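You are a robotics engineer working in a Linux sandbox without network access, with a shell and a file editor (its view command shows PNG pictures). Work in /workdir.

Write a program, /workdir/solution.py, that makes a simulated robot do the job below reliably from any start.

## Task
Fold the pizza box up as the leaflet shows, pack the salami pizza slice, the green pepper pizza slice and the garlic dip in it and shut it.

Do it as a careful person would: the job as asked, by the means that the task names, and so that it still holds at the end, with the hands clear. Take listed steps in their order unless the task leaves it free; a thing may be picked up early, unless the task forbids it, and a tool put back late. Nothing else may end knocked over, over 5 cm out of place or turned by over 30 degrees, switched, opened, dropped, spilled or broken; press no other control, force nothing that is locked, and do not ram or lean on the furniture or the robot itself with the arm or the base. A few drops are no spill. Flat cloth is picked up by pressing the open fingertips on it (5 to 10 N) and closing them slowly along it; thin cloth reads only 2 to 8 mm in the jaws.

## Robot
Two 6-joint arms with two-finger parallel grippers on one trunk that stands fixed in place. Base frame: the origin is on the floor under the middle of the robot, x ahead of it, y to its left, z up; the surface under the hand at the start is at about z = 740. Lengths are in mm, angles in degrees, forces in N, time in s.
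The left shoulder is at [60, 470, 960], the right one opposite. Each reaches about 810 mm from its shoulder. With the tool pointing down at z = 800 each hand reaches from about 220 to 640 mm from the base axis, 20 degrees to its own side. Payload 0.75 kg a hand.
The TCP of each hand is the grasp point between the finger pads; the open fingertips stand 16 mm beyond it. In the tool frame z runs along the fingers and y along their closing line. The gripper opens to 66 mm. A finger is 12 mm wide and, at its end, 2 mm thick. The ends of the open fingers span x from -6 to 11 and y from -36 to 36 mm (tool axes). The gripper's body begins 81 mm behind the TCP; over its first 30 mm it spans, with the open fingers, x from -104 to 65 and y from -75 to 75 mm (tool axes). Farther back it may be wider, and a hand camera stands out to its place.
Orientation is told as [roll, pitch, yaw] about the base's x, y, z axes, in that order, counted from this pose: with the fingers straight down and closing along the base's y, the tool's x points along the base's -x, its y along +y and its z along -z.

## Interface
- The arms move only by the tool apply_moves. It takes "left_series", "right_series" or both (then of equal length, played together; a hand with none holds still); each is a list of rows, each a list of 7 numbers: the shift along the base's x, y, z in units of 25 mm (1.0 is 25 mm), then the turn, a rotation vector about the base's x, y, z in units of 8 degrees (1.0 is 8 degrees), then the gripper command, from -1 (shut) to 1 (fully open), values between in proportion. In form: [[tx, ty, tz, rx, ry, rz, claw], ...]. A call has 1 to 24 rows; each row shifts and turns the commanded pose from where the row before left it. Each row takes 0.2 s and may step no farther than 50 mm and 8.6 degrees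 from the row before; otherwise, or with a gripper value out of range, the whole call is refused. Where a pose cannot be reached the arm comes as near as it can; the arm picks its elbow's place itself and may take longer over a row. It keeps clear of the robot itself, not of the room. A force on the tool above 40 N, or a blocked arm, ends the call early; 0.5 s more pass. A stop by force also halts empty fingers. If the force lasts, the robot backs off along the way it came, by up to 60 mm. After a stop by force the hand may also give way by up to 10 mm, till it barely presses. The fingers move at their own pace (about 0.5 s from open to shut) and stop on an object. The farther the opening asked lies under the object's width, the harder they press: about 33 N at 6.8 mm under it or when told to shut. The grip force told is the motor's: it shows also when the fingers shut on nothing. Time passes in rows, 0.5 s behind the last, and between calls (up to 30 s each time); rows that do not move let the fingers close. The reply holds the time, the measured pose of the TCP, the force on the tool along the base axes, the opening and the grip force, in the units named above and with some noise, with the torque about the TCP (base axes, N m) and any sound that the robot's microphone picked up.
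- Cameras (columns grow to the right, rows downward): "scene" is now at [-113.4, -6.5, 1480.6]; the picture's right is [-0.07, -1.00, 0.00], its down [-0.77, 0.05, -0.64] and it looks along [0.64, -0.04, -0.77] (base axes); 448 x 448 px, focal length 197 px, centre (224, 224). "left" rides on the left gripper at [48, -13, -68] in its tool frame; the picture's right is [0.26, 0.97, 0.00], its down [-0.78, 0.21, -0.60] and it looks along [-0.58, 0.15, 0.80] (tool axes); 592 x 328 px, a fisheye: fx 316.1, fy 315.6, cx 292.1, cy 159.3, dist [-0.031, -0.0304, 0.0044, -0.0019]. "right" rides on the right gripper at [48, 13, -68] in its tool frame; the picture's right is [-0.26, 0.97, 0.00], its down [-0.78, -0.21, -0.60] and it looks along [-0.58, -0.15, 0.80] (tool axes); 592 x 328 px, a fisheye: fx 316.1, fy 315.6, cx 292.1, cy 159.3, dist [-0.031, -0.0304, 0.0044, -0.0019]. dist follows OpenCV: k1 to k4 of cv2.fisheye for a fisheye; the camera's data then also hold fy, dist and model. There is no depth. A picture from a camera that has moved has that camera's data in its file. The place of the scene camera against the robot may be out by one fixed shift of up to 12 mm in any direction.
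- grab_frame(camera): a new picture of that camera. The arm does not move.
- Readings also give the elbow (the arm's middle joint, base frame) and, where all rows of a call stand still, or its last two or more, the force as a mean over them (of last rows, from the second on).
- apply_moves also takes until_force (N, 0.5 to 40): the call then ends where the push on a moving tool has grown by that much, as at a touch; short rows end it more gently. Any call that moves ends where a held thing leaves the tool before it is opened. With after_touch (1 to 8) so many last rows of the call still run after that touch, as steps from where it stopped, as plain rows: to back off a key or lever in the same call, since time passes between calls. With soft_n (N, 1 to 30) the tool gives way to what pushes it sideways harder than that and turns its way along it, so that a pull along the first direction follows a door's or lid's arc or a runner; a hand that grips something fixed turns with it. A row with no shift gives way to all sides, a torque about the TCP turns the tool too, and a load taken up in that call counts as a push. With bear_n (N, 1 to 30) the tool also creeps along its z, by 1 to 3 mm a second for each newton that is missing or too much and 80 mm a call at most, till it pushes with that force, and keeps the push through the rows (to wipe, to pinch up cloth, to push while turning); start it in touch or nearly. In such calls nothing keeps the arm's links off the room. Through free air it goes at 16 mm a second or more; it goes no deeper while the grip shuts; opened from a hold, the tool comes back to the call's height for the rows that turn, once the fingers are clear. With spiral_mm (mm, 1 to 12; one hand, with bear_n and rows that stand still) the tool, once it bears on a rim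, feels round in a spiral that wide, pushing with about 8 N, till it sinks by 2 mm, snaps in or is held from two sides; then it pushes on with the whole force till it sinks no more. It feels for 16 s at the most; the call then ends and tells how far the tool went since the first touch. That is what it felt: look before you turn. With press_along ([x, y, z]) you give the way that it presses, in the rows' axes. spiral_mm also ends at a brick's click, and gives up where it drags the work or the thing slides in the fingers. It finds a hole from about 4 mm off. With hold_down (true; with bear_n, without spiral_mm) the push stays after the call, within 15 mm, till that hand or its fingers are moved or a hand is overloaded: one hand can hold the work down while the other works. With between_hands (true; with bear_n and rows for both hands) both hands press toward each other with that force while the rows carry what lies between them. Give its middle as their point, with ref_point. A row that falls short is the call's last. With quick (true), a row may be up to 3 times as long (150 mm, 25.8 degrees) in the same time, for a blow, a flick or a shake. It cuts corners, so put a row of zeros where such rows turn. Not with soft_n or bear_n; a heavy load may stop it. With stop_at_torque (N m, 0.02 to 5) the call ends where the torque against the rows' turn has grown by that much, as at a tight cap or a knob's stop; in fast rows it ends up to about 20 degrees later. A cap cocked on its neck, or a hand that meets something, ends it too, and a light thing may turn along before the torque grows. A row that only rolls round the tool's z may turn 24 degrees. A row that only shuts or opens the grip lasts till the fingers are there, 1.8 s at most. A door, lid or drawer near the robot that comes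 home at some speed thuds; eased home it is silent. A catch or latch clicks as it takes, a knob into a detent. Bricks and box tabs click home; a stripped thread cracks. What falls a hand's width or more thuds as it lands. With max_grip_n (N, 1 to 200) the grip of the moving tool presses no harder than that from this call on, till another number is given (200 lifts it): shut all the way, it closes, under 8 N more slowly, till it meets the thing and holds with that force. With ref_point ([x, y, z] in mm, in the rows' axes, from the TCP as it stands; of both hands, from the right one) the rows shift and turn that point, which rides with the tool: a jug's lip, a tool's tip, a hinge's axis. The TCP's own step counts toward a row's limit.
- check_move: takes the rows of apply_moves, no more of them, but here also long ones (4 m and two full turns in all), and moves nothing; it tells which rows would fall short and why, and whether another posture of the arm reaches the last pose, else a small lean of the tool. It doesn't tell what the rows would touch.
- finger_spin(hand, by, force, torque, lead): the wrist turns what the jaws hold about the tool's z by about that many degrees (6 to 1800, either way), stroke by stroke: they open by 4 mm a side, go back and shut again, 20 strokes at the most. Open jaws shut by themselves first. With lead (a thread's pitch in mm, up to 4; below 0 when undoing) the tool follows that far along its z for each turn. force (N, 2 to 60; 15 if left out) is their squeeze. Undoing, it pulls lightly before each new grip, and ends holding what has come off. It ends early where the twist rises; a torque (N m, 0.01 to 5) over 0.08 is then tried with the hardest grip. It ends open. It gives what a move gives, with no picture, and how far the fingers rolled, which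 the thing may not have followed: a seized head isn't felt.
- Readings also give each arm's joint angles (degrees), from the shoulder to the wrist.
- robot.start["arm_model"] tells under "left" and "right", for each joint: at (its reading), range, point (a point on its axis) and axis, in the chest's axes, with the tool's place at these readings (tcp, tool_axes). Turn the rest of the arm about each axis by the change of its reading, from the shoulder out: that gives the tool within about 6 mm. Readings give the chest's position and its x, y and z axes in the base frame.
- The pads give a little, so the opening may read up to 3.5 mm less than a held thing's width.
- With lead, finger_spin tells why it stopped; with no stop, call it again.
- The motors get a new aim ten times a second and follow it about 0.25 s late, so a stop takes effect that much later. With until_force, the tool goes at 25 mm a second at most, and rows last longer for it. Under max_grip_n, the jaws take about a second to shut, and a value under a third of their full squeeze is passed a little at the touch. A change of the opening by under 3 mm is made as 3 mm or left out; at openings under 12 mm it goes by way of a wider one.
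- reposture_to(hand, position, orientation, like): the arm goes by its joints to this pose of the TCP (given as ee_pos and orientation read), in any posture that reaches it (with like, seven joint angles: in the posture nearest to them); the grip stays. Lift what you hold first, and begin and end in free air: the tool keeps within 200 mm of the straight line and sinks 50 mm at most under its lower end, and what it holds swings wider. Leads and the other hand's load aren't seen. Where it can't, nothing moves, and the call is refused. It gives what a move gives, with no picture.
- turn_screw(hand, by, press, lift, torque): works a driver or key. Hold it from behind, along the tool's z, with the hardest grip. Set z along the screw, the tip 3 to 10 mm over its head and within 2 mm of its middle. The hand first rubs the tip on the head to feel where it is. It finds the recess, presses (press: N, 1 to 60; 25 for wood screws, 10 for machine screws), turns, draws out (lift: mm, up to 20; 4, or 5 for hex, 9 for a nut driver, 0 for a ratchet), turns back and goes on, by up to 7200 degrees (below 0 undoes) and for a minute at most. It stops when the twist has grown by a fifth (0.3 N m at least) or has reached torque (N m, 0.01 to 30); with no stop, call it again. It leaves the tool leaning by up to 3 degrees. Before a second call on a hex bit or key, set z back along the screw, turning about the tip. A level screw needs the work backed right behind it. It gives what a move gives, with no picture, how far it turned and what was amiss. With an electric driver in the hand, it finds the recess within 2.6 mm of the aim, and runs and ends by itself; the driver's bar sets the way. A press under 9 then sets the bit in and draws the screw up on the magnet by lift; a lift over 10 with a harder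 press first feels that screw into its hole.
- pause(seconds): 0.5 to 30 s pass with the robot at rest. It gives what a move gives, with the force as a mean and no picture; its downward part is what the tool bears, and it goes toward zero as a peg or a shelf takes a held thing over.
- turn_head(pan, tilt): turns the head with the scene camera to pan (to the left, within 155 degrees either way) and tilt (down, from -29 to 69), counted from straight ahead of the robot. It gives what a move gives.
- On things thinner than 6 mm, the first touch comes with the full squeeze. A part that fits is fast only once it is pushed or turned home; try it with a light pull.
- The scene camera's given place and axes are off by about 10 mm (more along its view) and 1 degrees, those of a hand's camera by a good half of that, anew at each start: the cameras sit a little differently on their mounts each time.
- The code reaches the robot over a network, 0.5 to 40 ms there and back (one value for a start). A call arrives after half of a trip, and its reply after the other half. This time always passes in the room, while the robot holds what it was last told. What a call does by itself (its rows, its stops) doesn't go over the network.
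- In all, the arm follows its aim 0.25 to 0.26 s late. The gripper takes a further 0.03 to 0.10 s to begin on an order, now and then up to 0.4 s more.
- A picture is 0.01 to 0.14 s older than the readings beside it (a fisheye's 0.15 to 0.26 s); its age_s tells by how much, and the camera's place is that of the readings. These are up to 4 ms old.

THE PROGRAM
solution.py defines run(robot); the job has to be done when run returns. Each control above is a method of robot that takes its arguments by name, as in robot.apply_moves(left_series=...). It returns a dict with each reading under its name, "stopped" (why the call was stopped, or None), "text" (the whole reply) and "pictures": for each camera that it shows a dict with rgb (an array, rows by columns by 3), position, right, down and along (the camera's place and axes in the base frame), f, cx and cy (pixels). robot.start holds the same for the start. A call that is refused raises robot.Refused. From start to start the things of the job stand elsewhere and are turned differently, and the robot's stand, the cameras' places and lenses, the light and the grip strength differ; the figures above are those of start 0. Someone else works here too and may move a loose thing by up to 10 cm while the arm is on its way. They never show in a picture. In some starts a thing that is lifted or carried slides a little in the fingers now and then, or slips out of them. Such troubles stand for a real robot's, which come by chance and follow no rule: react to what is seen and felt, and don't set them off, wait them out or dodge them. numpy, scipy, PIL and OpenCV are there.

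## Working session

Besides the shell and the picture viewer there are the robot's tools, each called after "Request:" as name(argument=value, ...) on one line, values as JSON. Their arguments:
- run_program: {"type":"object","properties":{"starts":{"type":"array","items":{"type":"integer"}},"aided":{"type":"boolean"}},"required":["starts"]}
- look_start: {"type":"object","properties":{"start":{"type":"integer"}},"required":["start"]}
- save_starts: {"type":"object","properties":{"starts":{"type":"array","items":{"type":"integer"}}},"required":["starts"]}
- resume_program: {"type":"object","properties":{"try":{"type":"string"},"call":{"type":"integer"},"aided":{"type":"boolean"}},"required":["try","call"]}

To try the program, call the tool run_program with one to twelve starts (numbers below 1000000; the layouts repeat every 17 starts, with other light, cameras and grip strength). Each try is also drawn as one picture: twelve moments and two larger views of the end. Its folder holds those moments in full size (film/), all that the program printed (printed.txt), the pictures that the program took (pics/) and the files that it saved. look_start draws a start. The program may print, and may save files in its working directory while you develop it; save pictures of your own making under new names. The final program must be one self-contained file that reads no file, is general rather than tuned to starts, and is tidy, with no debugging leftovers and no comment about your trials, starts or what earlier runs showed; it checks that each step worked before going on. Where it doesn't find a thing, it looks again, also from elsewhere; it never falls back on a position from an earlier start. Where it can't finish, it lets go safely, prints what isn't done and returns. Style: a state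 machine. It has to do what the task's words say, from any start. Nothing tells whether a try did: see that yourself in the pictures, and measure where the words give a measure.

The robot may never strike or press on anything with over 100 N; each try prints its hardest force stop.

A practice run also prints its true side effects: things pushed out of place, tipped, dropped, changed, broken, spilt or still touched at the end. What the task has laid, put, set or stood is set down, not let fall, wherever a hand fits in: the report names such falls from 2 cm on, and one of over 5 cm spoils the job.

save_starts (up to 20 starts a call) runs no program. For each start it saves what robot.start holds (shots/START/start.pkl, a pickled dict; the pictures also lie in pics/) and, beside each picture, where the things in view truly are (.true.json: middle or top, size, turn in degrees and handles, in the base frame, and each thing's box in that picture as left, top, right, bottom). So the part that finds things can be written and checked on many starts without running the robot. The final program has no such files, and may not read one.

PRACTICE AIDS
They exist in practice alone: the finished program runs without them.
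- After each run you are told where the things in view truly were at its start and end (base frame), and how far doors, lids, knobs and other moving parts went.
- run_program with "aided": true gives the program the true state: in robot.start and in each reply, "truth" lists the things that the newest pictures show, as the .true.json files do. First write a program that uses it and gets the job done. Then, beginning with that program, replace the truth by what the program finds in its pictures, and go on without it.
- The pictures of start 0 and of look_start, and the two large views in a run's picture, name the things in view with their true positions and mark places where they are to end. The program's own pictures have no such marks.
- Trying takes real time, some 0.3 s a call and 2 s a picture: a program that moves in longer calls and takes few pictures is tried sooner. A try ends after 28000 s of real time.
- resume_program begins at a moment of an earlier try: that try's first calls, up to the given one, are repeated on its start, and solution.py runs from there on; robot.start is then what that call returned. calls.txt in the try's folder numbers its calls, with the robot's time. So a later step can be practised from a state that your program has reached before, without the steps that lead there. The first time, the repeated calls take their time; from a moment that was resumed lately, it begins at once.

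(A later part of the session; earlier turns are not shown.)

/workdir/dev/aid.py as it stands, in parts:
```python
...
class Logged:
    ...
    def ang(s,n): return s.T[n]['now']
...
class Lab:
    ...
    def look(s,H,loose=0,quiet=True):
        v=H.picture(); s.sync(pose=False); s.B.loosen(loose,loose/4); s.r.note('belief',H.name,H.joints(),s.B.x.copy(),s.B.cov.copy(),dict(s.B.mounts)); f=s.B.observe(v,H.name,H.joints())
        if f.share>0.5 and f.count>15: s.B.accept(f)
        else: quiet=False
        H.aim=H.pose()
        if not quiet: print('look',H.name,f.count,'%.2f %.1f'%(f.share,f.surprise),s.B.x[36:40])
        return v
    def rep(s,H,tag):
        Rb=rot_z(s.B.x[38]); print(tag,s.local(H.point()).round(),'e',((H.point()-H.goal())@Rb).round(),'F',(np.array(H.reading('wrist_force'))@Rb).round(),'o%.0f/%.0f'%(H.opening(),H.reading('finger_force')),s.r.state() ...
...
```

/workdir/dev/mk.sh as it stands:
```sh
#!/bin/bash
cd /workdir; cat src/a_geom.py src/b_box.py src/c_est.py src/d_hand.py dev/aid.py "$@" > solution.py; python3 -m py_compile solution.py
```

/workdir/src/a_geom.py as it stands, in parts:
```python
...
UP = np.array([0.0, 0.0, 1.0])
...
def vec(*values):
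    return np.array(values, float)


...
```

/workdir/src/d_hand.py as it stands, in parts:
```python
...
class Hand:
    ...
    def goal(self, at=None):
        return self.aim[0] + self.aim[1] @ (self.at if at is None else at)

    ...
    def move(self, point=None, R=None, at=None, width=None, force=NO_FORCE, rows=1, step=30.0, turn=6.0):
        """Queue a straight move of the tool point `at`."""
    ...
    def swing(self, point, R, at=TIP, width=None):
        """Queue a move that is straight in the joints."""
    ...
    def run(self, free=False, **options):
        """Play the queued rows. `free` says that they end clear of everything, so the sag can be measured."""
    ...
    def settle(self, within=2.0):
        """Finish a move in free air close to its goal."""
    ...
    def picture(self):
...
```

Request:
run_program(starts=[14], aided=true)

```text
start 14: the program crashed; ended at 36 s after 31 calls; force stops 0; side effects: pz box lid is still touched; pz box right side is still touched; pz box right front ear is still touched; picture: runs/013_start14/film.png
truly, at the start (base frame, mm): pizza box middle [358.0, -113.0, 741.0], turned 6.0 degrees; salami pizza slice middle [492.0, 341.0, 761.0], turned -90.0 degrees; pizza box inside top [358.0, -111.0, 743.0], turned 6.0 degrees; green pepper pizza slice middle [405.0, 339.0, 761.0], turned 90.0 degrees; garlic dip middle [310.0, 340.0, 764.0], turned -90.0 degrees; pizza box back wall middle [345.0, 3.0, 741.0], turned to -0.0 degrees (shut 90.0, open 0.0); pizza box right back ear middle [456.0, 15.0, 741.0], turned to 0.0 degrees (shut 90.0, open 0.0); pizza box left back ear middle [235.0, -10.0, 741.0], turned to 0.0 degrees (shut 90.0, open 0.0); pizza box lid middle [333.0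, 113.0, 741.0], turned to 0.0 degrees (shut 90.0, open 0.0); pizza serving board middle [400.0, 340.0, 746.0], turned -90.0 degrees; pizza box right side middle [469.0, -100.0, 741.0], turned to 0.0 degrees (shut 90.0, open 0.0); pizza box left side middle [248.0, -125.0, 741.0], turned to 0.0 degrees (shut 90.0, open 0.0); pizza box right lid wing middle [433.0, 128.0, 741.0], turned to 0.0 degrees (shut 90.0, open 0.0); pizza box left lid wing middle [232.0, 105.0, 741.0], turned to 0.0 degrees (shut 90.0, open 0.0); pizza box front wall middle [371.0, -228.0, 741.0], turned to -0.0 degrees (shut 90.0, open 0.0); pizza box lid flap middle [321.0, 219.0, 741.0], turned to 0.0 degrees (shut 90.0, open 0.0)
truly, at the end (base frame, mm): pizza box middle [358.0, -113.0, 742.0], turned 6.0 degrees; pizza box inside top [358.0, -111.0, 743.0], turned 6.0 degrees; green pepper pizza slice middle [405.0, 339.0, 761.0], turned 90.0 degrees; garlic dip middle [310.0, 340.0, 764.0], turned -90.0 degrees; pizza box right front ear middle [481.0, -209.0, 762.0], turned to 44.2 degrees (shut 90.0, open 0.0); pizza box lid middle [333.0, 113.0, 741.0], turned to 0.0 degrees (shut 90.0, open 0.0); pizza box back wall middle [345.0, 3.0, 741.0], turned to -0.0 degrees (shut 90.0, open 0.0); pizza box right side middle [469.0, -100.0, 741.0], turned to -0.0 degrees (shut 90.0, open 0.0); pizza box right lid wing middle [433.0, 128.0, 742.0], turned to 0.1 degrees (shut 90.0, open 0.0); pizza box left lid wing middle [232.0, 105.0, 742.0], turned to 0.1 degrees (shut 90.0, open 0.0); pizza box front wall middle [371.0, -228.0, 741.0], turned to 0.0 degrees (shut 90.0, open 0.0); pizza box wall top middle [374.0, -256.0, 742.0], turned to 0.0 degrees (shut 90.0, open 0.0); pizza box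 lid flap middle [321.0, 219.0, 741.0], turned to 0.0 degrees (shut 90.0, open 0.0); pizza box inner wall middle [377.0, -283.0, 742.0], turned to 0.0 degrees (shut 90.0, open 0.0); pizza box right back ear middle [456.0, 15.0, 742.0], turned to 0.0 degrees (shut 90.0, open 0.0); pizza box left back ear middle [235.0, -10.0, 742.0], turned to -0.0 degrees (shut 90.0, open 0.0)
truly, parts that move: pizza box back wall turns from 90 (shut) to 0 (open) degrees: -0 at the start, -0 to -0 on the way, -0 at the end; pizza box right back ear turns from 90 (shut) to 0 (open) degrees: 0 at the start, 0 to 0 on the way, 0 at the end; pizza box left back ear turns from 90 (shut) to 0 (open) degrees: 0 at the start, 0 to 0 on the way, -0 at the end; pizza box lid turns from 90 (shut) to 0 (open) degrees: 0 at the start, 0 to 0 on the way, 0 at the end; pizza box right side turns from 90 (shut) to 0 (open) degrees: 0 at the start, 0 to 0 on the way, -0 at the end; pizza box left side turns from 90 (shut) to 0 (open) degrees: 0 at the start, 0 to 0 on the way, 0 at the end; pizza box right lid wing turns from 90 (shut) to 0 (open) degrees: 0 at the start, 0 to 0.1 on the way, 0.1 at the end; pizza box left lid wing turns from 90 (shut) to 0 (open) degrees: 0 at the start, 0 to 0.1 on the way, 0.1 at the end
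hold [ -0. 202.   4.] e [-0.  2.  1.] F [-2.  1. 24.] o0/23 358,-113,741 y6 t0 
down [ 107. -154.   -1.] e [ 0.  1. -1.] F [-1.  0.  4.] o63/0 358,-113,742 y6 t0 
in [ 107. -146.   -1.] e [-0.  1. -1.] F [-8. -8.  4.] o64/3 358,-113,742 y6 t0 
pin [105. -84.   1.] e [-2.  0. -2.] F [-4. -6.  7.] o63/2 358,-113,742 y6 t0 fe+=2
8 [106. -84.   1.] e [-1.  0. -2.] F [-5. -8.  9.] o63/1 358,-113,742 y6 t0 fe+=10
16 [106. -84.   1.] e [-1.  0. -2.] F [-6. -9. 11.] o63/0 358,-113,742 y6 t0 fe+=19
28 [106. -84.   2.] e [-1.  0. -1.] F [ -8. -11.  11.] o62/0 358,-113,742 y6 t0 fe+=31
40 [106. -84.   2.] e [-1.  1. -1.] F [-12. -14.  16.] o61/0 358,-113,742 y6 t0 fe+=44
Traceback (most recent call last):
  File "solution.py", line 642, in run
    try: main(Lab(L))
         ~~~~^^^^^^^^
  File "solution.py", line 661, in main
    A.move(R=O(0,(-a,0,0)),force=D(0,0 if grip else N,-12),rows=3).run(); X.rep(A,a)
    ~~~~~~^^^^^^^^^^^^^^^^^^^^^^^^^^^^^^^^^^^^^^^^^^^^^^^^^^^^^^^^
  File "solution.py", line 552, in move
    self.add_row(self.solve(start + way * t - Rt @ self.at, Rt), width0 + (width - width0) * t,
                 ~~~~~~~~~~^^^^^^^^^^^^^^^^^^^^^^^^^^^^^^^^^^^^
  File "solution.py", line 517, in solve
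    raise Trouble('the %s hand cannot reach %s' % (self.name, p.round()))
<run_path>.Trouble: the right hand cannot reach [ 478. -194.  778.]
```

```bash
cd /workdir; cat runs/013_start14/calls.txt | head -12 | cut -c1-150; cat > /workdir/dev/e11.py <<'E'
def finger(w, s): return vec(2.6, s*w/2, 16)
def main(X):
    A, H, W, O, D = X.R, X.L, X.W, X.O, X.D
    A.swing(W(0,-130,170), O(0,(0,25,0))).run(True); X.look(A)
    A.swing(W(60,-120,120), O(90)).run(True); X.look(A)
    H.swing(W(-20,230,170), O(0,(0,25,0))).run(True); X.look(H)
    H.swing(W(0,250,120), O(-90,(-35,0,0))).run(True); X.look(H)
    H.move(W(0,200,40),O(-90,(-40,0,0)),width=0).settle(); H.move(W(0,200,9)).settle(); H.move(W(0,200,3),force=-25*UP,rows=3).run(); X.rep(H,'hold')
    w=56; OUT=finger(w,-1); IN=finger(w,1); v=-20
    for N,grip,P in ((3,10,20),(3,16,26),(3,22,32)):
        A.swing(W(143,v,40),O(90,(0,7,0)),at=OUT,width=w).run(True); X.look(A,3)
        A.move(W(143,v,7)).settle(); A.move(W(143,v,0),force=-2*UP,rows=2).run()
        A.move(W(135.5,v,0),force=D(-N,0,-2),rows=3).run(); X.rep(A,'in')
        A.move(W(135.5-w,v,3),O(90,(0,2,0)),at=IN,force=D(-N,0,-P),rows=4).run(); X.rep(A,'pin')
        A.width=0; A.move(force=D(0,0,-P),rows=4).run(max_grip_n=grip); X.rep(A,'grip')
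        for a in (3,8,14,22,32,45):
            A.move(R=O(90,(0,-a,0)),force=D(0,0,-P-5),rows=2).run(); X.rep(A,a)
            if X.r.ang('side+')<2: break
        ok=X.r.ang('side+')>20
        A.width=66; A.move(force=D(0,0,-8),rows=2).run(max_grip_n=200); A.move(A.goal()+D(15,0,30)).run(True); X.rep(A,'rel')
        if ok: break
    X.r.pause(seconds=10); X.rep(A,'10s'); A.picture()
E
cd /workdir; /workdir/dev/mk.sh dev/e11.py
```

```text
1 1.9 s apply_moves
2 2.7 s apply_moves
3 2.7 s grab_frame
4 6.9 s apply_moves
5 7.6 s apply_moves
6 7.6 s grab_frame
7 10.3 s apply_moves
8 11.0 s apply_moves
9 11.0 s grab_frame
10 15.6 s apply_moves
11 16.4 s apply_moves
12 16.4 s grab_frame
```

Request:
run_program(starts=[14], aided=true)

```text
start 14: the program crashed; ended at 72 s after 61 calls; force stops 1, the hardest at 41 N; side effects: pz box lid is still touched; picture: runs/014_start14/film.png
truly, at the start (base frame, mm): pizza box middle [358.0, -113.0, 741.0], turned 6.0 degrees; salami pizza slice middle [492.0, 341.0, 761.0], turned -90.0 degrees; pizza box inside top [358.0, -111.0, 743.0], turned 6.0 degrees; green pepper pizza slice middle [405.0, 339.0, 761.0], turned 90.0 degrees; garlic dip middle [310.0, 340.0, 764.0], turned -90.0 degrees; pizza box back wall middle [345.0, 3.0, 741.0], turned to -0.0 degrees (shut 90.0, open 0.0); pizza box right back ear middle [456.0, 15.0, 741.0], turned to 0.0 degrees (shut 90.0, open 0.0); pizza box left back ear middle [235.0, -10.0, 741.0], turned to 0.0 degrees (shut 90.0, open 0.0); pizza box lid middle [333.0, 113.0, 741.0], turned to 0.0 degrees (shut 90.0, open 0.0); pizza serving board middle [400.0, 340.0, 746.0], turned -90.0 degrees; pizza box right side middle [469.0, -100.0, 741.0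], turned to 0.0 degrees (shut 90.0, open 0.0); pizza box left side middle [248.0, -125.0, 741.0], turned to 0.0 degrees (shut 90.0, open 0.0); pizza box right lid wing middle [433.0, 128.0, 741.0], turned to 0.0 degrees (shut 90.0, open 0.0); pizza box left lid wing middle [232.0, 105.0, 741.0], turned to 0.0 degrees (shut 90.0, open 0.0); pizza box front wall middle [371.0, -228.0, 741.0], turned to -0.0 degrees (shut 90.0, open 0.0); pizza box lid flap middle [321.0, 219.0, 741.0], turned to 0.0 degrees (shut 90.0, open 0.0)
truly, at the end (base frame, mm): pizza box middle [336.0, -116.0, 742.0], turned 1.0 degrees; salami pizza slice middle [492.0, 341.0, 761.0], turned -90.0 degrees; pizza box inside top [336.0, -114.0, 743.0], turned 1.0 degrees; green pepper pizza slice middle [405.0, 339.0, 761.0], turned 90.0 degrees; garlic dip middle [310.0, 340.0, 764.0], turned -90.0 degrees; pizza box lid middle [332.0, 112.0, 741.0], turned to 0.0 degrees (shut 90.0, open 0.0); pizza box right side middle [446.0, -114.0, 749.0], turned to 18.8 degrees (shut 90.0, open 0.0); pizza box back wall middle [334.0, 1.0, 742.0], turned to -0.0 degrees (shut 90.0, open 0.0); pizza box right front ear middle [448.0, -231.0, 749.0], turned to 0.1 degrees (shut 90.0, open 0.0); pizza box right lid wing middle [433.0, 117.0, 742.0], turned to 0.1 degrees (shut 90.0, open 0.0); pizza box left lid wing middle [231.0, 113.0, 742.0], turned to 0.1 degrees (shut 90.0, open 0.0); pizza box lid flap middle [330.0, 218.0, 742.0], turned to 0.1 degrees (shut 90.0, open 0.0); pizza box right back ear middle [444.0, 2.0, 749.0], turned to 0.0 degrees (shut 90.0, open 0.0); pizza box front wall middle [338.0, -232.0, 742.0], turned to 0.2 degrees (shut 90.0, open 0.0); pizza box left back ear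 middle [223.0, -2.0, 742.0], turned to 0.0 degrees (shut 90.0, open 0.0); pizza box wall top middle [339.0, -260.0, 742.0], turned to -0.0 degrees (shut 90.0, open 0.0)
truly, parts that move: pizza box back wall turns from 90 (shut) to 0 (open) degrees: -0 at the start, -0 to -0 on the way, -0 at the end; pizza box right back ear turns from 90 (shut) to 0 (open) degrees: 0 at the start, 0 to 0 on the way, 0 at the end; pizza box left back ear turns from 90 (shut) to 0 (open) degrees: 0 at the start, 0 to 0 on the way, 0 at the end; pizza box lid turns from 90 (shut) to 0 (open) degrees: 0 at the start, 0 to 0 on the way, 0 at the end; pizza box right side turns from 90 (shut) to 0 (open) degrees: 0 at the start, 0 to 47.6 on the way, 18.8 at the end; pizza box left side turns from 90 (shut) to 0 (open) degrees: 0 at the start, 0 to 0 on the way, 0 at the end; pizza box right lid wing turns from 90 (shut) to 0 (open) degrees: 0 at the start, 0 to 0.1 on the way, 0.1 at the end; pizza box left lid wing turns from 90 (shut) to 0 (open) degrees: 0 at the start, 0 to 0.1 on the way, 0.1 at the end
 57. -25. -10.] e [-23.  -5. -13.] F [1. 1. 1.] o0/8 357,-113,742 y6 t0 si+=3
45 [ 56. -27. -14.] e [-23.  -7. -17.] F [6. 1. 7.] o0/8 357,-113,742 y6 t0 si+=3
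rel [ 83. -16.  32.] e [-11.   4.  -1.] F [-1.  0. -4.] o66/0 357,-113,742 y6 t0 si+=3
in [135. -20.  -0.] e [-0. -0. -0.] F [ 7.  1. -1.] o56/2 357,-113,742 y6 t0 si+=3
pin [ 78. -20.   2.] e [-1. -0. -1.] F [14.  8. 10.] o57/2 357,-113,741 y6 t0 si+=5
grip [ 82. -22.   2.] e [ 2. -2. -1.] F [1. 2. 9.] o46/9 355,-113,742 y6 t0 si+=6
3 [ 81. -22.   2.] e [ 2. -2. -1.] F [13.  8. 12.] o46/14 355,-113,741 y6 t0 si+=11
8 [ 78. -25.   2.] e [-1. -5. -1.] F [13.  6. 12.] o42/14 351,-114,741 y5 t0 si+=15
14 [ 77. -26.   2.] e [-3. -6. -1.] F [12.  6. 13.] o41/15 349,-114,741 y4 t0 si+=20
22 [ 58. -30.  -7.] e [-22. -10. -10.] F [ 2.  1. 10.] o0/13 347,-115,742 y4 t0 
rel [ 88. -20.  36.] e [-7.  0.  3.] F [-0. -0. -3.] o66/0 346,-115,742 y3 t0 si+=4
in [135. -21.  -0.] e [-1. -1. -0.] F [10.  3.  1.] o56/1 346,-115,742 y3 t0 si+=4
pin [ 79. -21.   2.] e [-1. -1. -1.] F [10.  5. 18.] o56/0 346,-115,741 y3 t0 si+=6
grip [ 82. -22.   2.] e [ 2. -2. -1.] F [-2. -2. 18.] o46/20 345,-115,742 y3 t0 si+=6
3 [ 82. -22.   2.] e [ 2. -2. -1.] F [10.  5. 19.] o46/19 345,-115,741 y3 t0 si+=11
8 [ 81. -23.   2.] e [ 1. -3. -1.] F [13.  8. 14.] o46/18 344,-115,741 y3 t0 si+=16
14 [ 79. -25.   2.] e [-1. -5. -1.] F [15.  8. 13.] o44/18 341,-115,741 y2 t0 si+=21
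22 [ 77. -26.   2.] e [-3. -6. -1.] F [14.  8. 13.] o42/17 339,-115,741 y2 t0 si+=28
32 [ 75. -27.   3.] e [-4. -7.  0.] F [13.  5. 16.] o41/16 337,-116,741 y1 t0 si+=37
45 [ 76. -27.   3.] e [-4. -7. -0.] F [13.  2. 28.] o41/16 337,-116,741 y1 t0 si+=48
Traceback (most recent call last):
  File "solution.py", line 642, in run
    try: main(Lab(L))
         ~~~~^^^^^^^^
  File "solution.py", line 663, in main
    A.width=66; A.move(force=D(0,0,-8),rows=2).run(max_grip_n=200); A.move(A.goal()+D(15,0,30)).run(True); X.rep(A,'rel')
                ~~~~~~~~~~~~~~~~~~~~~~~~~~~~~~~~~~^^^^^^^^^^^^^^^^
  File "solution.py", line 573, in run
    raise Trouble(self.reply['stopped'])
<run_path>.Trouble: stopped in row 2 (right hand): the force on the tool passed its limit at 41 N (the readings are from after the stop); the commanded pose is now the measured one
```

```bash
cd /workdir; ls; ls src dev runs; cat src/a_geom.py src/b_box.py
```

```text
__pycache__
dev
pics
runs
shots
solution.py
src
start0
dev:
aid.py
an1.py
an10.py
an11.py
an12.py
an13.py
an14.py
an2.py
an3.py
an4.py
an5.py
an6.py
an7.py
an8.py
an9.py
base0.py
cal.pkl
chain.py
dump.py
e1.py
e10.py
e11.py
e2.py
e3.py
e4.py
e5.py
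e6.py
e7.py
e8.py
e9.py
flatfit.py
kin.py
lib1.py
logger.py
mk.sh
mont.py
t1.py

runs:
002_start2
003_start2
004_start3
005_start3
006_start14
006_start3
006_start9
007_start3
008_start3
009_start14
010_start14
011_start14
012_start14
013_start14
014_start14

src:
a_geom.py
b_box.py
c_est.py
d_hand.py
import math

import cv2
import numpy as np
from scipy.ndimage import map_coordinates
from scipy.optimize import least_squares

# ---------------------------------------------------------------- geometry

TABLE = 740.0
UP = np.array([0.0, 0.0, 1.0])
DOWNWARD = np.diag([-1.0, 1.0, -1.0])


def vec(*values):
    return np.array(values, float)


def norm(v):
    return float(np.linalg.norm(v))


def unit(v):
    return v / (np.linalg.norm(v, axis=-1, keepdims=True) + 1e-12)


def cos(degrees):
    return math.cos(math.radians(degrees))


def sin(degrees):
    return math.sin(math.radians(degrees))


def wrap(degrees):
    return (degrees + 180.0) % 360.0 - 180.0


def rot(v):
    """Rotation matrix of a rotation vector in degrees."""
    return cv2.Rodrigues(np.radians(np.asarray(v, float)))[0]


def rotvec(R):
    return np.degrees(cv2.Rodrigues(np.ascontiguousarray(R))[0].ravel())


def rot_z(a):
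    c, s = cos(a), sin(a)
    return np.array([[c, -s, 0], [s, c, 0], [0, 0, 1.0]])


def rot_y(a):
    c, s = cos(a), sin(a)
    return np.array([[c, 0, s], [0, 1.0, 0], [-s, 0, c]])


def from_rpy(o):
    return rot_z(o[2]) @ rot_y(o[1]) @ rot([o[0], 0, 0]) @ DOWNWARD


class View:
    """A picture with the place and the lens of its camera."""

    def __init__(self, pic):
        self.rgb = pic['rgb']
        self.height, self.width = self.rgb.shape[:2]
        self.focal = vec(pic['f'], pic.get('fy', pic['f']))
        self.centre = vec(pic['cx'], pic['cy'])
        self.dist = pic['dist'] if pic.get('model') == 'fisheye' else None
        self.place = np.array(pic['position'], float)
        self.axes = np.array([pic['right'], pic['down'], pic['along']], float)
        self.colour = cv2.GaussianBlur(self.rgb.astype(np.float32), (0, 0), 0.8)
        red, green = self.colour[..., 0], self.colour[..., 1]
        self.warmth = (red - green) / (red + green + 10)
        self.light = self.colour.max(2)

    def bend(self, t):
        k, t2 = self.dist, t * t
        return t * (1 + t2 * (k[0] + t2 * (k[1] + t2 * (k[2] + t2 * k[3]))))

    def project(self, points):
        c = (np.asarray(points, float) - self.place) @ self.axes.T
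        if self.dist is None:
            scale = 1 / np.maximum(c[..., 2], 1e-3)
        else:
            r = np.hypot(c[..., 0], c[..., 1]) + 1e-9
            scale = self.bend(np.minimum(np.arctan2(r, c[..., 2]), 1.35)) / r
        return self.centre + self.focal * c[..., :2] * scale[..., None]

    def rays(self, pixels):
        xy = (np.asarray(pixels, float) - self.centre) / self.focal
        r = np.linalg.norm(xy, axis=-1, keepdims=True) + 1e-9
        if self.dist is None:
            t = np.arctan(r)
        else:
            t = r.copy()
            for _ in range(12):
                t = np.minimum(t + r - self.bend(t), 1.35)
        return np.concatenate([np.sin(t) * xy / r, np.cos(t)], -1) @ self.axes

    def on_level(self, pixels, z):
        d = self.rays(pixels)
        return self.place + d * ((z - self.place[2]) / np.minimum(d[..., 2:], -1e-3))

    def shows(self, pixels, margin=3):
        x, y = pixels[..., 0], pixels[..., 1]
        return (x > margin) & (x < self.width - margin) & (y > margin) & (y < self.height - margin)


def sample(image, pixels):
    return map_coordinates(image, [pixels[..., 1] - 0.5, pixels[..., 0] - 0.5], order=1, mode='constant')


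# ---------------------------------------------------------------- arm kinematics

SIDE = {'left': 1.0, 'right': -1.0}
JOINT_LOW = vec(-170, -100, 6, -170, -100, -170)
JOINT_HIGH = vec(170, 68, 172, 170, 122, 170)


def shoulder(hand):
    return vec(60, 470 * SIDE[hand], 960)


def links(hand, q):
    """Elbow, wrist, TCP and tool axes at six joint angles."""
    m = -SIDE[hand]
    R = rot_z(m * q[0]) @ rot_y(q[1])
    elbow = shoulder(hand) + R @ vec(60, 0, 300)
    R = R @ rot_y(q[2])
    wrist = elbow + 300 * R[:, 2]
    R = R @ rot_z(m * q[3]) @ rot_y(q[4]) @ rot_z(m * q[5])
    return elbow, wrist, wrist + 199.8 * R[:, 2], R


def forward(hand, q):
    return links(hand, q)[2:]


def inverse(hand, p, R, like=(0, 0, 90, 0, 90, 0)):
    """Joint angles for a pose of the TCP, or None beyond the arm's length."""
    m, upper, lower = -SIDE[hand], math.hypot(60, 300), 300.0
    w = p - 199.8 * R[:, 2] - shoulder(hand)
    d = norm(w)
    if not 60 < d < upper + lower:
        return None
    bend = math.acos((d * d - upper ** 2 - lower ** 2) / (2 * upper * lower))
    lean = math.atan2(math.hypot(w[0], w[1]), w[2]) - math.atan2(lower * math.sin(bend), upper + lower * math.cos(bend))
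    kink = math.atan2(60, 300)
    waist, a1, a2 = np.degrees([math.atan2(w[1], w[0]), lean - kink, bend + kink])
    M = (rot_z(waist) @ rot_y(a1 + a2)).T @ R
    a3, a4, a5 = np.degrees([math.atan2(M[1, 2], M[0, 2]), math.acos(min(1, max(-1, M[2, 2]))),
                             math.atan2(M[2, 1], -M[2, 0])])
    options = [wrap(vec(m * waist, a1, a2, m * (a3 + flip), sign * a4, m * (a5 + flip)))
               for flip, sign in ((0, 1), (180, -1))]
    return min(options, key=lambda q: abs(q[3] - like[3]) + 0.5 * abs(q[4] - like[4]))


# ---------------------------------------------------------------- the box

def rectangle(half_width, v0, v1):
    return [(-half_width, v0), (half_width, v0), (half_width, v1), (-half_width, v1)]


def blank_layout():
    """Panels of the flat blank: parent, a point of the crease, the way out from it, and the outline.

    The box frame has its origin in the middle of the base, v toward the lid and u to the far side.
    """
    panels = {'base': (None, (0, 0), (0, 0), rectangle(86.5, -91.5, 91.5)),
              'front': ('base', (0, -91.5), (0, -1), rectangle(88, -140.5, -91.5)),
              'top': ('front', (0, -140.5), (0, -1), rectangle(84, -147.5, -140.5)),
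              'inner': ('top', (0, -147.5), (0, -1), rectangle(84, -195.5, -147.5)),
              'back': ('base', (0, 91.5), (0, 1), rectangle(88, 91.5, 140.5)),
              'lid': ('back', (0, 140.5), (0, 1), rectangle(82, 140.5, 313.6)),
              'flap': ('lid', (0, 313.6), (0, 1), [(-77, 313.6), (77, 313.6), (65, 353.6), (-65, 353.6)])}
    for s, tag in ((1, '+'), (-1, '-')):
        def mirrored(points):
            return [(s * u, v) for u, v in points][::s]
        panels['side' + tag] = ('base', (s * 86.5, 0), (s, 0),
                                mirrored([(86.5, -88.3), (135.5, -88.3), (135.5, 88.3), (86.5, 88.3)]))
        panels['front ear' + tag] = ('side' + tag, (0, -88.3), (0, -1),
                                     mirrored([(90, -147.5), (124, -147.5), (134, -128), (134, -88.3), (90, -88.3)]))
        panels['back ear' + tag] = ('side' + tag, (0, 88.3), (0, 1),
                                    mirrored([(90, 88.3), (134, 88.3), (134, 125), (124, 143.5), (90, 143.5)]))
        panels['wing' + tag] = ('lid', (s * 82, 0), (s, 0),
                                mirrored([(82, 146), (100, 155), (113, 171), (122, 190), (122, 290), (82, 306)]))
    return panels


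PANELS = blank_layout()
CREASES = [name for name in PANELS if name != 'base']
HALF_CARD = 1.5


def outline_samples(spacing=6.0):
    points, normals, owners = [], [], []
    for index, (_, _, _, outline) in enumerate(PANELS.values()):
        corners = np.array(outline, float)
        for a, b in zip(corners, np.roll(corners, -1, 0)):
            along, count = unit(b - a), int(norm(b - a) / spacing)
            for k in range(count):
                points.append(np.r_[a + (b - a) * (k + 1) / (count + 1), 0])
                normals.append([along[1], -along[0], 0])
                owners.append(index)
    return np.array(points), np.array(normals), np.array(owners)


EDGE_POINTS, EDGE_NORMALS, EDGE_OWNERS = outline_samples()


def panel_frames(pose, angles):
    """Rotation and origin that carry each panel from the flat blank to where it is."""
    frames = {'base': (rot_z(pose[2]), vec(pose[0], pose[1], pose[3] + HALF_CARD))}
    for name, angle in zip(CREASES, angles):
        parent, point, out, _ = PANELS[name]
        R, origin = frames[parent]
        fold, point = rot(vec(out[1], -out[0], 0) * angle), vec(*point, 0)
        frames[name] = (R @ fold, origin + R @ (point - fold @ point))
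    return np.array([frames[n][0] for n in PANELS]), np.array([frames[n][1] for n in PANELS])


def card_depths(frames, place, rays, grow=0.0):
    """How far along each ray each panel is met; infinite where the ray misses it."""
    depths = np.full((len(PANELS), len(rays)), np.inf)
    for k, (R, origin, panel) in enumerate(zip(*frames, PANELS.values())):
        start, d = (place - origin) @ R, rays @ R
        corners = np.array(panel[3], float)
        along = unit(np.roll(corners, -1, 0) - corners)
        normals = np.c_[along[:, 1], -along[:, 0]]
        for level in (-HALF_CARD, 0, HALF_CARD):
            t = (level - start[2]) / np.where(abs(d[:, 2]) < 1e-6, 1e-6, d[:, 2])
            at = start[:2] + d[:, :2] * t[:, None]
            hit = ((at @ normals.T - (corners * normals).sum(1)).max(1) < grow) & (t > 0)
            depths[k, hit] = np.minimum(depths[k, hit], t[hit])
    return depths
```

```bash
cd /workdir; cat src/c_est.py
```

```text
# ---------------------------------------------------------------- where the hands and the box are

TIP = vec(2.6, 0, 16)
MOUNTS = {hand: (vec(48.5, -12.6 * s, -67.6),
                 np.array([[0.256 * s, 0.967, 0], [-0.776, 0.2055 * s, -0.596], [-0.576, 0.153 * s, 0.803]]))
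          for hand, s in SIDE.items()}


def finger_edges(opening):
    """Points on the fingers' silhouette, the edges' directions there, and a point inside each finger."""
    points, directions, inside = [], [], []
    for s in (1, -1):
        w = s * opening / 2
        for start, way, steps in ((vec(-2.3, w, 16), vec(-0.356, 0.1 * s, -1), np.arange(2, 40, 2.0)),
                                  (vec(7.6, w + 1.89 * s, 16), vec(0.202, 0.442 * s, -1), np.arange(2, 20, 1.0)),
                                  (vec(-2.3, w, 16), vec(1, 0, 0), np.arange(1.5, 9, 0.7))):
            points += [start + step * way for step in steps]
            directions += [way] * len(steps)
            inside += [vec(4, w + 2 * s, 5)] * len(steps)
    return np.array(points), np.array(directions), np.array(inside)


def image_normals(view, points, directions, inside):
    at = view.project(points)
    along = unit(view.project(points + 0.1 * directions) - at)
    normals = np.c_[along[:, 1], -along[:, 0]]
    return at, normals * np.sign(((at - view.project(inside)) * normals).sum(1))[:, None]


def mount_from_fingers(hand, view, opening):
    """Place and axes of a hand's camera in the tool frame, from the dark fingers in its picture."""
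    place, axes = MOUNTS[hand]
    u, _, vt = np.linalg.svd(axes)
    points, directions, inside = finger_edges(opening)

    def mounted(x):
        view.place, view.axes = place + x[:3], u @ vt @ rot(x[3:]).T
        return view

    _, normals = image_normals(mounted(np.zeros(6)), points, directions, inside)
    shifts = np.stack(np.meshgrid(*[np.arange(-16.5, 17, 1.5)] * 3), -1).reshape(-1, 3)
    at = view.project(points[None] - shifts[:, None])
    soft = cv2.GaussianBlur(np.minimum(view.light, 130), (0, 0), 2.5)
    contrast = (sample(soft, at + 3 * normals) - sample(soft, at - 3 * normals)) * view.shows(at, 5)
    x = np.r_[shifts[contrast.mean(1).argmax()], 0, 0, 0]
    for reach in (6, 4, 2):
        at, normals = image_normals(mounted(x), points, directions, inside)
        steps = np.arange(-reach - 1, reach + 1.01, 0.25)
        line = sample(view.light, at[:, None] + normals[:, None] * steps[:, None])
        rise = line[:, 8:] - line[:, :-8]
        found = (rise.max(1) > 15) & view.shows(at, reach + 2)
        edge = at + normals * steps[4:-4][rise.argmax(1)][:, None]
        x = least_squares(lambda y: np.r_[((mounted(y).project(points) - edge) * normals).sum(1) * found,
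                                          y[:3] / 10, y[3:]], x, loss='cauchy', f_scale=0.7).x
    return mounted(x).place, view.axes


class Belief:
    """A Kalman filter over the arms' joint errors, the camera mounts, the box's pose and its creases."""

    OFFSETS = {'left': slice(0, 6), 'right': slice(18, 24)}
    SLACK = {'left': slice(6, 12), 'right': slice(24, 30)}
    MOUNT = {'left': slice(12, 18), 'right': slice(30, 36)}
    POSE, ANGLES = slice(36, 40), slice(40, 54)
    SLACK_SPREAD = vec(0.15, 0.15, 0.2, 0.35, 0.45, 0.25)

    def __init__(self):
        self.x = np.zeros(54)
        self.x[39] = TABLE
        self.cov = np.diag(np.r_[np.zeros(36), 1, 1, 1, 1.5, np.full(14, 0.1)] ** 2)
        self.mounts, self.last_joints = {}, {}
        for hand in SIDE:
            q = inverse(hand, vec(400, 200 * SIDE[hand], 800), DOWNWARD)
            J = np.array([forward(hand, q + d)[0] - forward(hand, q)[0] for d in np.eye(6)]).T
            prior = np.diag(vec(2.5, 1.5, 2, 5, 3, 5) ** -2) + J.T @ J / 7.0 ** 2
            self.cov[self.OFFSETS[hand], self.OFFSETS[hand]] = np.linalg.inv(prior)
            self.cov[self.SLACK[hand], self.SLACK[hand]] = np.diag(self.SLACK_SPREAD ** 2)
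            self.cov[self.MOUNT[hand], self.MOUNT[hand]] = np.diag(vec(0.4, 0.4, 2.0, 0.5, 0.5, 0.5) ** 2)

    def joint_error(self, hand, x=None):
        x = self.x if x is None else x
        return x[self.OFFSETS[hand]] + x[self.SLACK[hand]]

    def aim_camera(self, view, hand, q, x):
        p, R = forward(hand, q + self.joint_error(hand, x))
        place, axes = self.mounts[hand]
        shift, swing = x[self.MOUNT[hand]][:3], rot(x[self.MOUNT[hand]][3:])
        place = TIP + swing @ (place - TIP) + vec(shift[0], shift[1], 0) + shift[2] * unit(place - TIP)
        view.place, view.axes = p + R @ place, axes @ swing.T @ R.T

    def frames(self, x=None):
        x = self.x if x is None else x
        return panel_frames(x[self.POSE], x[self.ANGLES])

    def angle(self, crease):
        return self.x[40 + CREASES.index(crease)]

    def spread(self, crease):
        k = 40 + CREASES.index(crease)
        return math.sqrt(self.cov[k, k])

    def assume(self, index, value, spread):
        self.x[index] = value
        self.cov[index, :] = self.cov[:, index] = 0
        self.cov[index, index] = spread ** 2

    def expect(self, crease, angle, spread):
        self.assume(40 + CREASES.index(crease), angle, spread)

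    def loosen(self, mm, degrees):
        self.cov[[36, 37, 38], [36, 37, 38]] += vec(mm, mm, degrees) ** 2

    def forget_slack(self, hand, q):
        """The play in the gears settles anew as the joints turn."""
        keep = math.exp(-norm(q - self.last_joints.get(hand, q)) / 25 - 0.05)
        part = self.SLACK[hand]
        self.x[part] *= keep
        self.cov[part, :] *= keep
        self.cov[:, part] *= keep
        self.cov[part, part] += np.diag(self.SLACK_SPREAD ** 2) * (1 - keep ** 2)
        self.last_joints[hand] = q

    def silhouette(self, view, x):
        """The outline samples that should show against the table: owners, points on the panels, pixels, normals."""
        turns, origins = frames = self.frames(x)
        R = turns[EDGE_OWNERS]
        points = np.einsum('nij,nj->ni', R, EDGE_POINTS) + origins[EDGE_OWNERS]
        outward = np.einsum('nij,nj->ni', R, EDGE_NORMALS)
        at, normals = image_normals(view, points, np.cross(outward, R[:, :, 2]), points - outward)
        face = np.sign(((view.project(points + R[:, :, 2]) - at) * normals).sum(1)) * HALF_CARD
        at = view.project(points + R[:, :, 2] * face[:, None])
        keep = view.shows(at, -60) & (unit(points - view.place) @ view.axes[2] > 0.3)
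        for gap in (1.5, 5):
            rays = view.rays(at + gap * normals)
            keep &= np.isinf(card_depths(frames, view.place, rays).min(0)) & (rays[:, 2] < -0.05)
        return EDGE_OWNERS[keep], (EDGE_POINTS + UP * face[:, None])[keep], at[keep], normals[keep]

    def linearise(self, view, hand, q, x, basis):
        """The silhouette at x, and how its pixels move along each column of the basis."""
        self.aim_camera(view, hand, q, x)
        owners, local, at, normals = self.silhouette(view, x)
        motion = np.zeros((len(at), 2, basis.shape[1]))
        for k, column in enumerate(basis.T):
            y = x + 0.01 * column
            self.aim_camera(view, hand, q, y)
            turns, origins = self.frames(y)
            motion[:, :, k] = (view.project(np.einsum('nij,nj->ni', turns[owners], local) + origins[owners]) - at) * 100
        self.aim_camera(view, hand, q, x)
        return owners, at, normals, motion

    def observe(self, view, hand, q):
        """Fit the card's outline to a hand's picture; returns the share of it that was found and its size."""
        self.forget_slack(hand, q)
        values, vectors = np.linalg.eigh(self.cov)
        root = vectors * np.sqrt(np.maximum(values, 1e-12))
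        card = card_mask(view)
        z = self.search(view, hand, q, root, card)
        for reach in (12, 7, 4, 3):
            owners, at, normals, motion = self.linearise(view, hand, q, self.x + root @ z, root)
            found, miss, telling = find_edges(view, card, at, normals, reach)
            J = np.einsum('ni,nik->nk', normals, motion)[found]
            step = np.zeros(len(z))
            for _ in range(6):
                weight = 0.35 / (1 + ((miss[found] - J @ step) / (reach / 3)) ** 2) / (reach / 3) ** 2
                information = np.eye(len(z)) + J.T @ (J * weight[:, None])
                step = np.linalg.solve(information, J.T @ (weight * miss[found]) - z)
            z = z + step
        agree = np.zeros(len(at), bool)
        agree[found] = abs(miss[found] - J @ step) < 1.8
        fit = Fit(self.x + root @ z, root @ np.linalg.inv(information) @ root.T, owners, agree, telling, norm(z))
        self.aim_camera(view, hand, q, fit.x)
        return fit

    def search(self, view, hand, q, root, card):
        """Coarse search of the whole prior for the state that puts card inside the outline and table outside."""
        random = np.random.default_rng(0)
        z, spread = np.zeros(len(root)), np.eye(len(root))
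        for _ in range(4):
            _, at, normals, motion = self.linearise(view, hand, q, self.x + root @ z, root)
            if len(at) < 10:
                break
            at, normals, motion, start = at[::2], normals[::2], motion[::2], z
            for _ in range(3):
                steps = random.standard_normal((400, len(z))) @ spread.T + z - start
                moved = at + np.einsum('nik,mk->mni', motion, steps)
                blur = float(np.clip(np.median(((moved - at) * normals).sum(2).std(0)) / 2, 2, 14))
                soft = cv2.GaussianBlur(card, (0, 0), blur)
                score = (sample(soft, moved - blur * normals) - sample(soft, moved + blur * normals)).sum(1)
                best = steps[np.argsort(0.5 * ((steps + start) ** 2).sum(1) - score)[:40]]
                z = start + best.mean(0)
                spread = np.linalg.cholesky(0.8 * np.cov(best.T) + 0.25 * spread @ spread.T)
        return z

    def accept(self, fit):
        self.x, self.cov = fit.x, fit.cov


class Fit:
    """The outcome of laying the box's outline over one picture."""

    def __init__(self, x, cov, owners, agree, telling, surprise):
        self.x, self.cov, self.surprise = x, cov, surprise
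        self.owners, self.agree, self.telling = owners, agree, telling | agree
        self.count = int(agree.sum())
        self.share = self.count / max(1, self.telling.sum())


def card_mask(view):
    """+1 on brown card, -1 on the green table, 0 where the picture is too dark or neither."""
    mask = np.clip((view.warmth + 0.01) / 0.05, -1, 1)
    return (mask * np.clip((view.light - 55) / 25, 0, 1)).astype(np.float32)


def find_edges(view, card, at, normals, reach):
    """Along each normal: whether card gives way to table, how far off, and whether the picture could tell."""
    steps = np.arange(-reach - 2, reach + 2.1, 0.5)
    line = at[:, None] + normals[:, None] * steps[:, None]
    warmth, kind = sample(view.warmth, line), sample(card, line)
    drop = warmth[:, 2:-6] - warmth[:, 6:-2]
    drop[(kind[:, :-8] < 0.2) | (kind[:, 8:] > -0.2)] = 0
    best = drop.argmax(1)
    near = np.clip(best[:, None] + np.arange(-2, 3), 0, drop.shape[1] - 1)
    weight = np.take_along_axis(drop, near, 1).clip(0) ** 2 + 1e-12
    miss = (steps[4:-4][near] * weight).sum(1) / weight.sum(1)
    seen = view.shows(at)
    return (drop.max(1) > 0.03) & seen, miss, seen & (abs(kind[:, [0, -1]]).min(1) > 0.5)
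```

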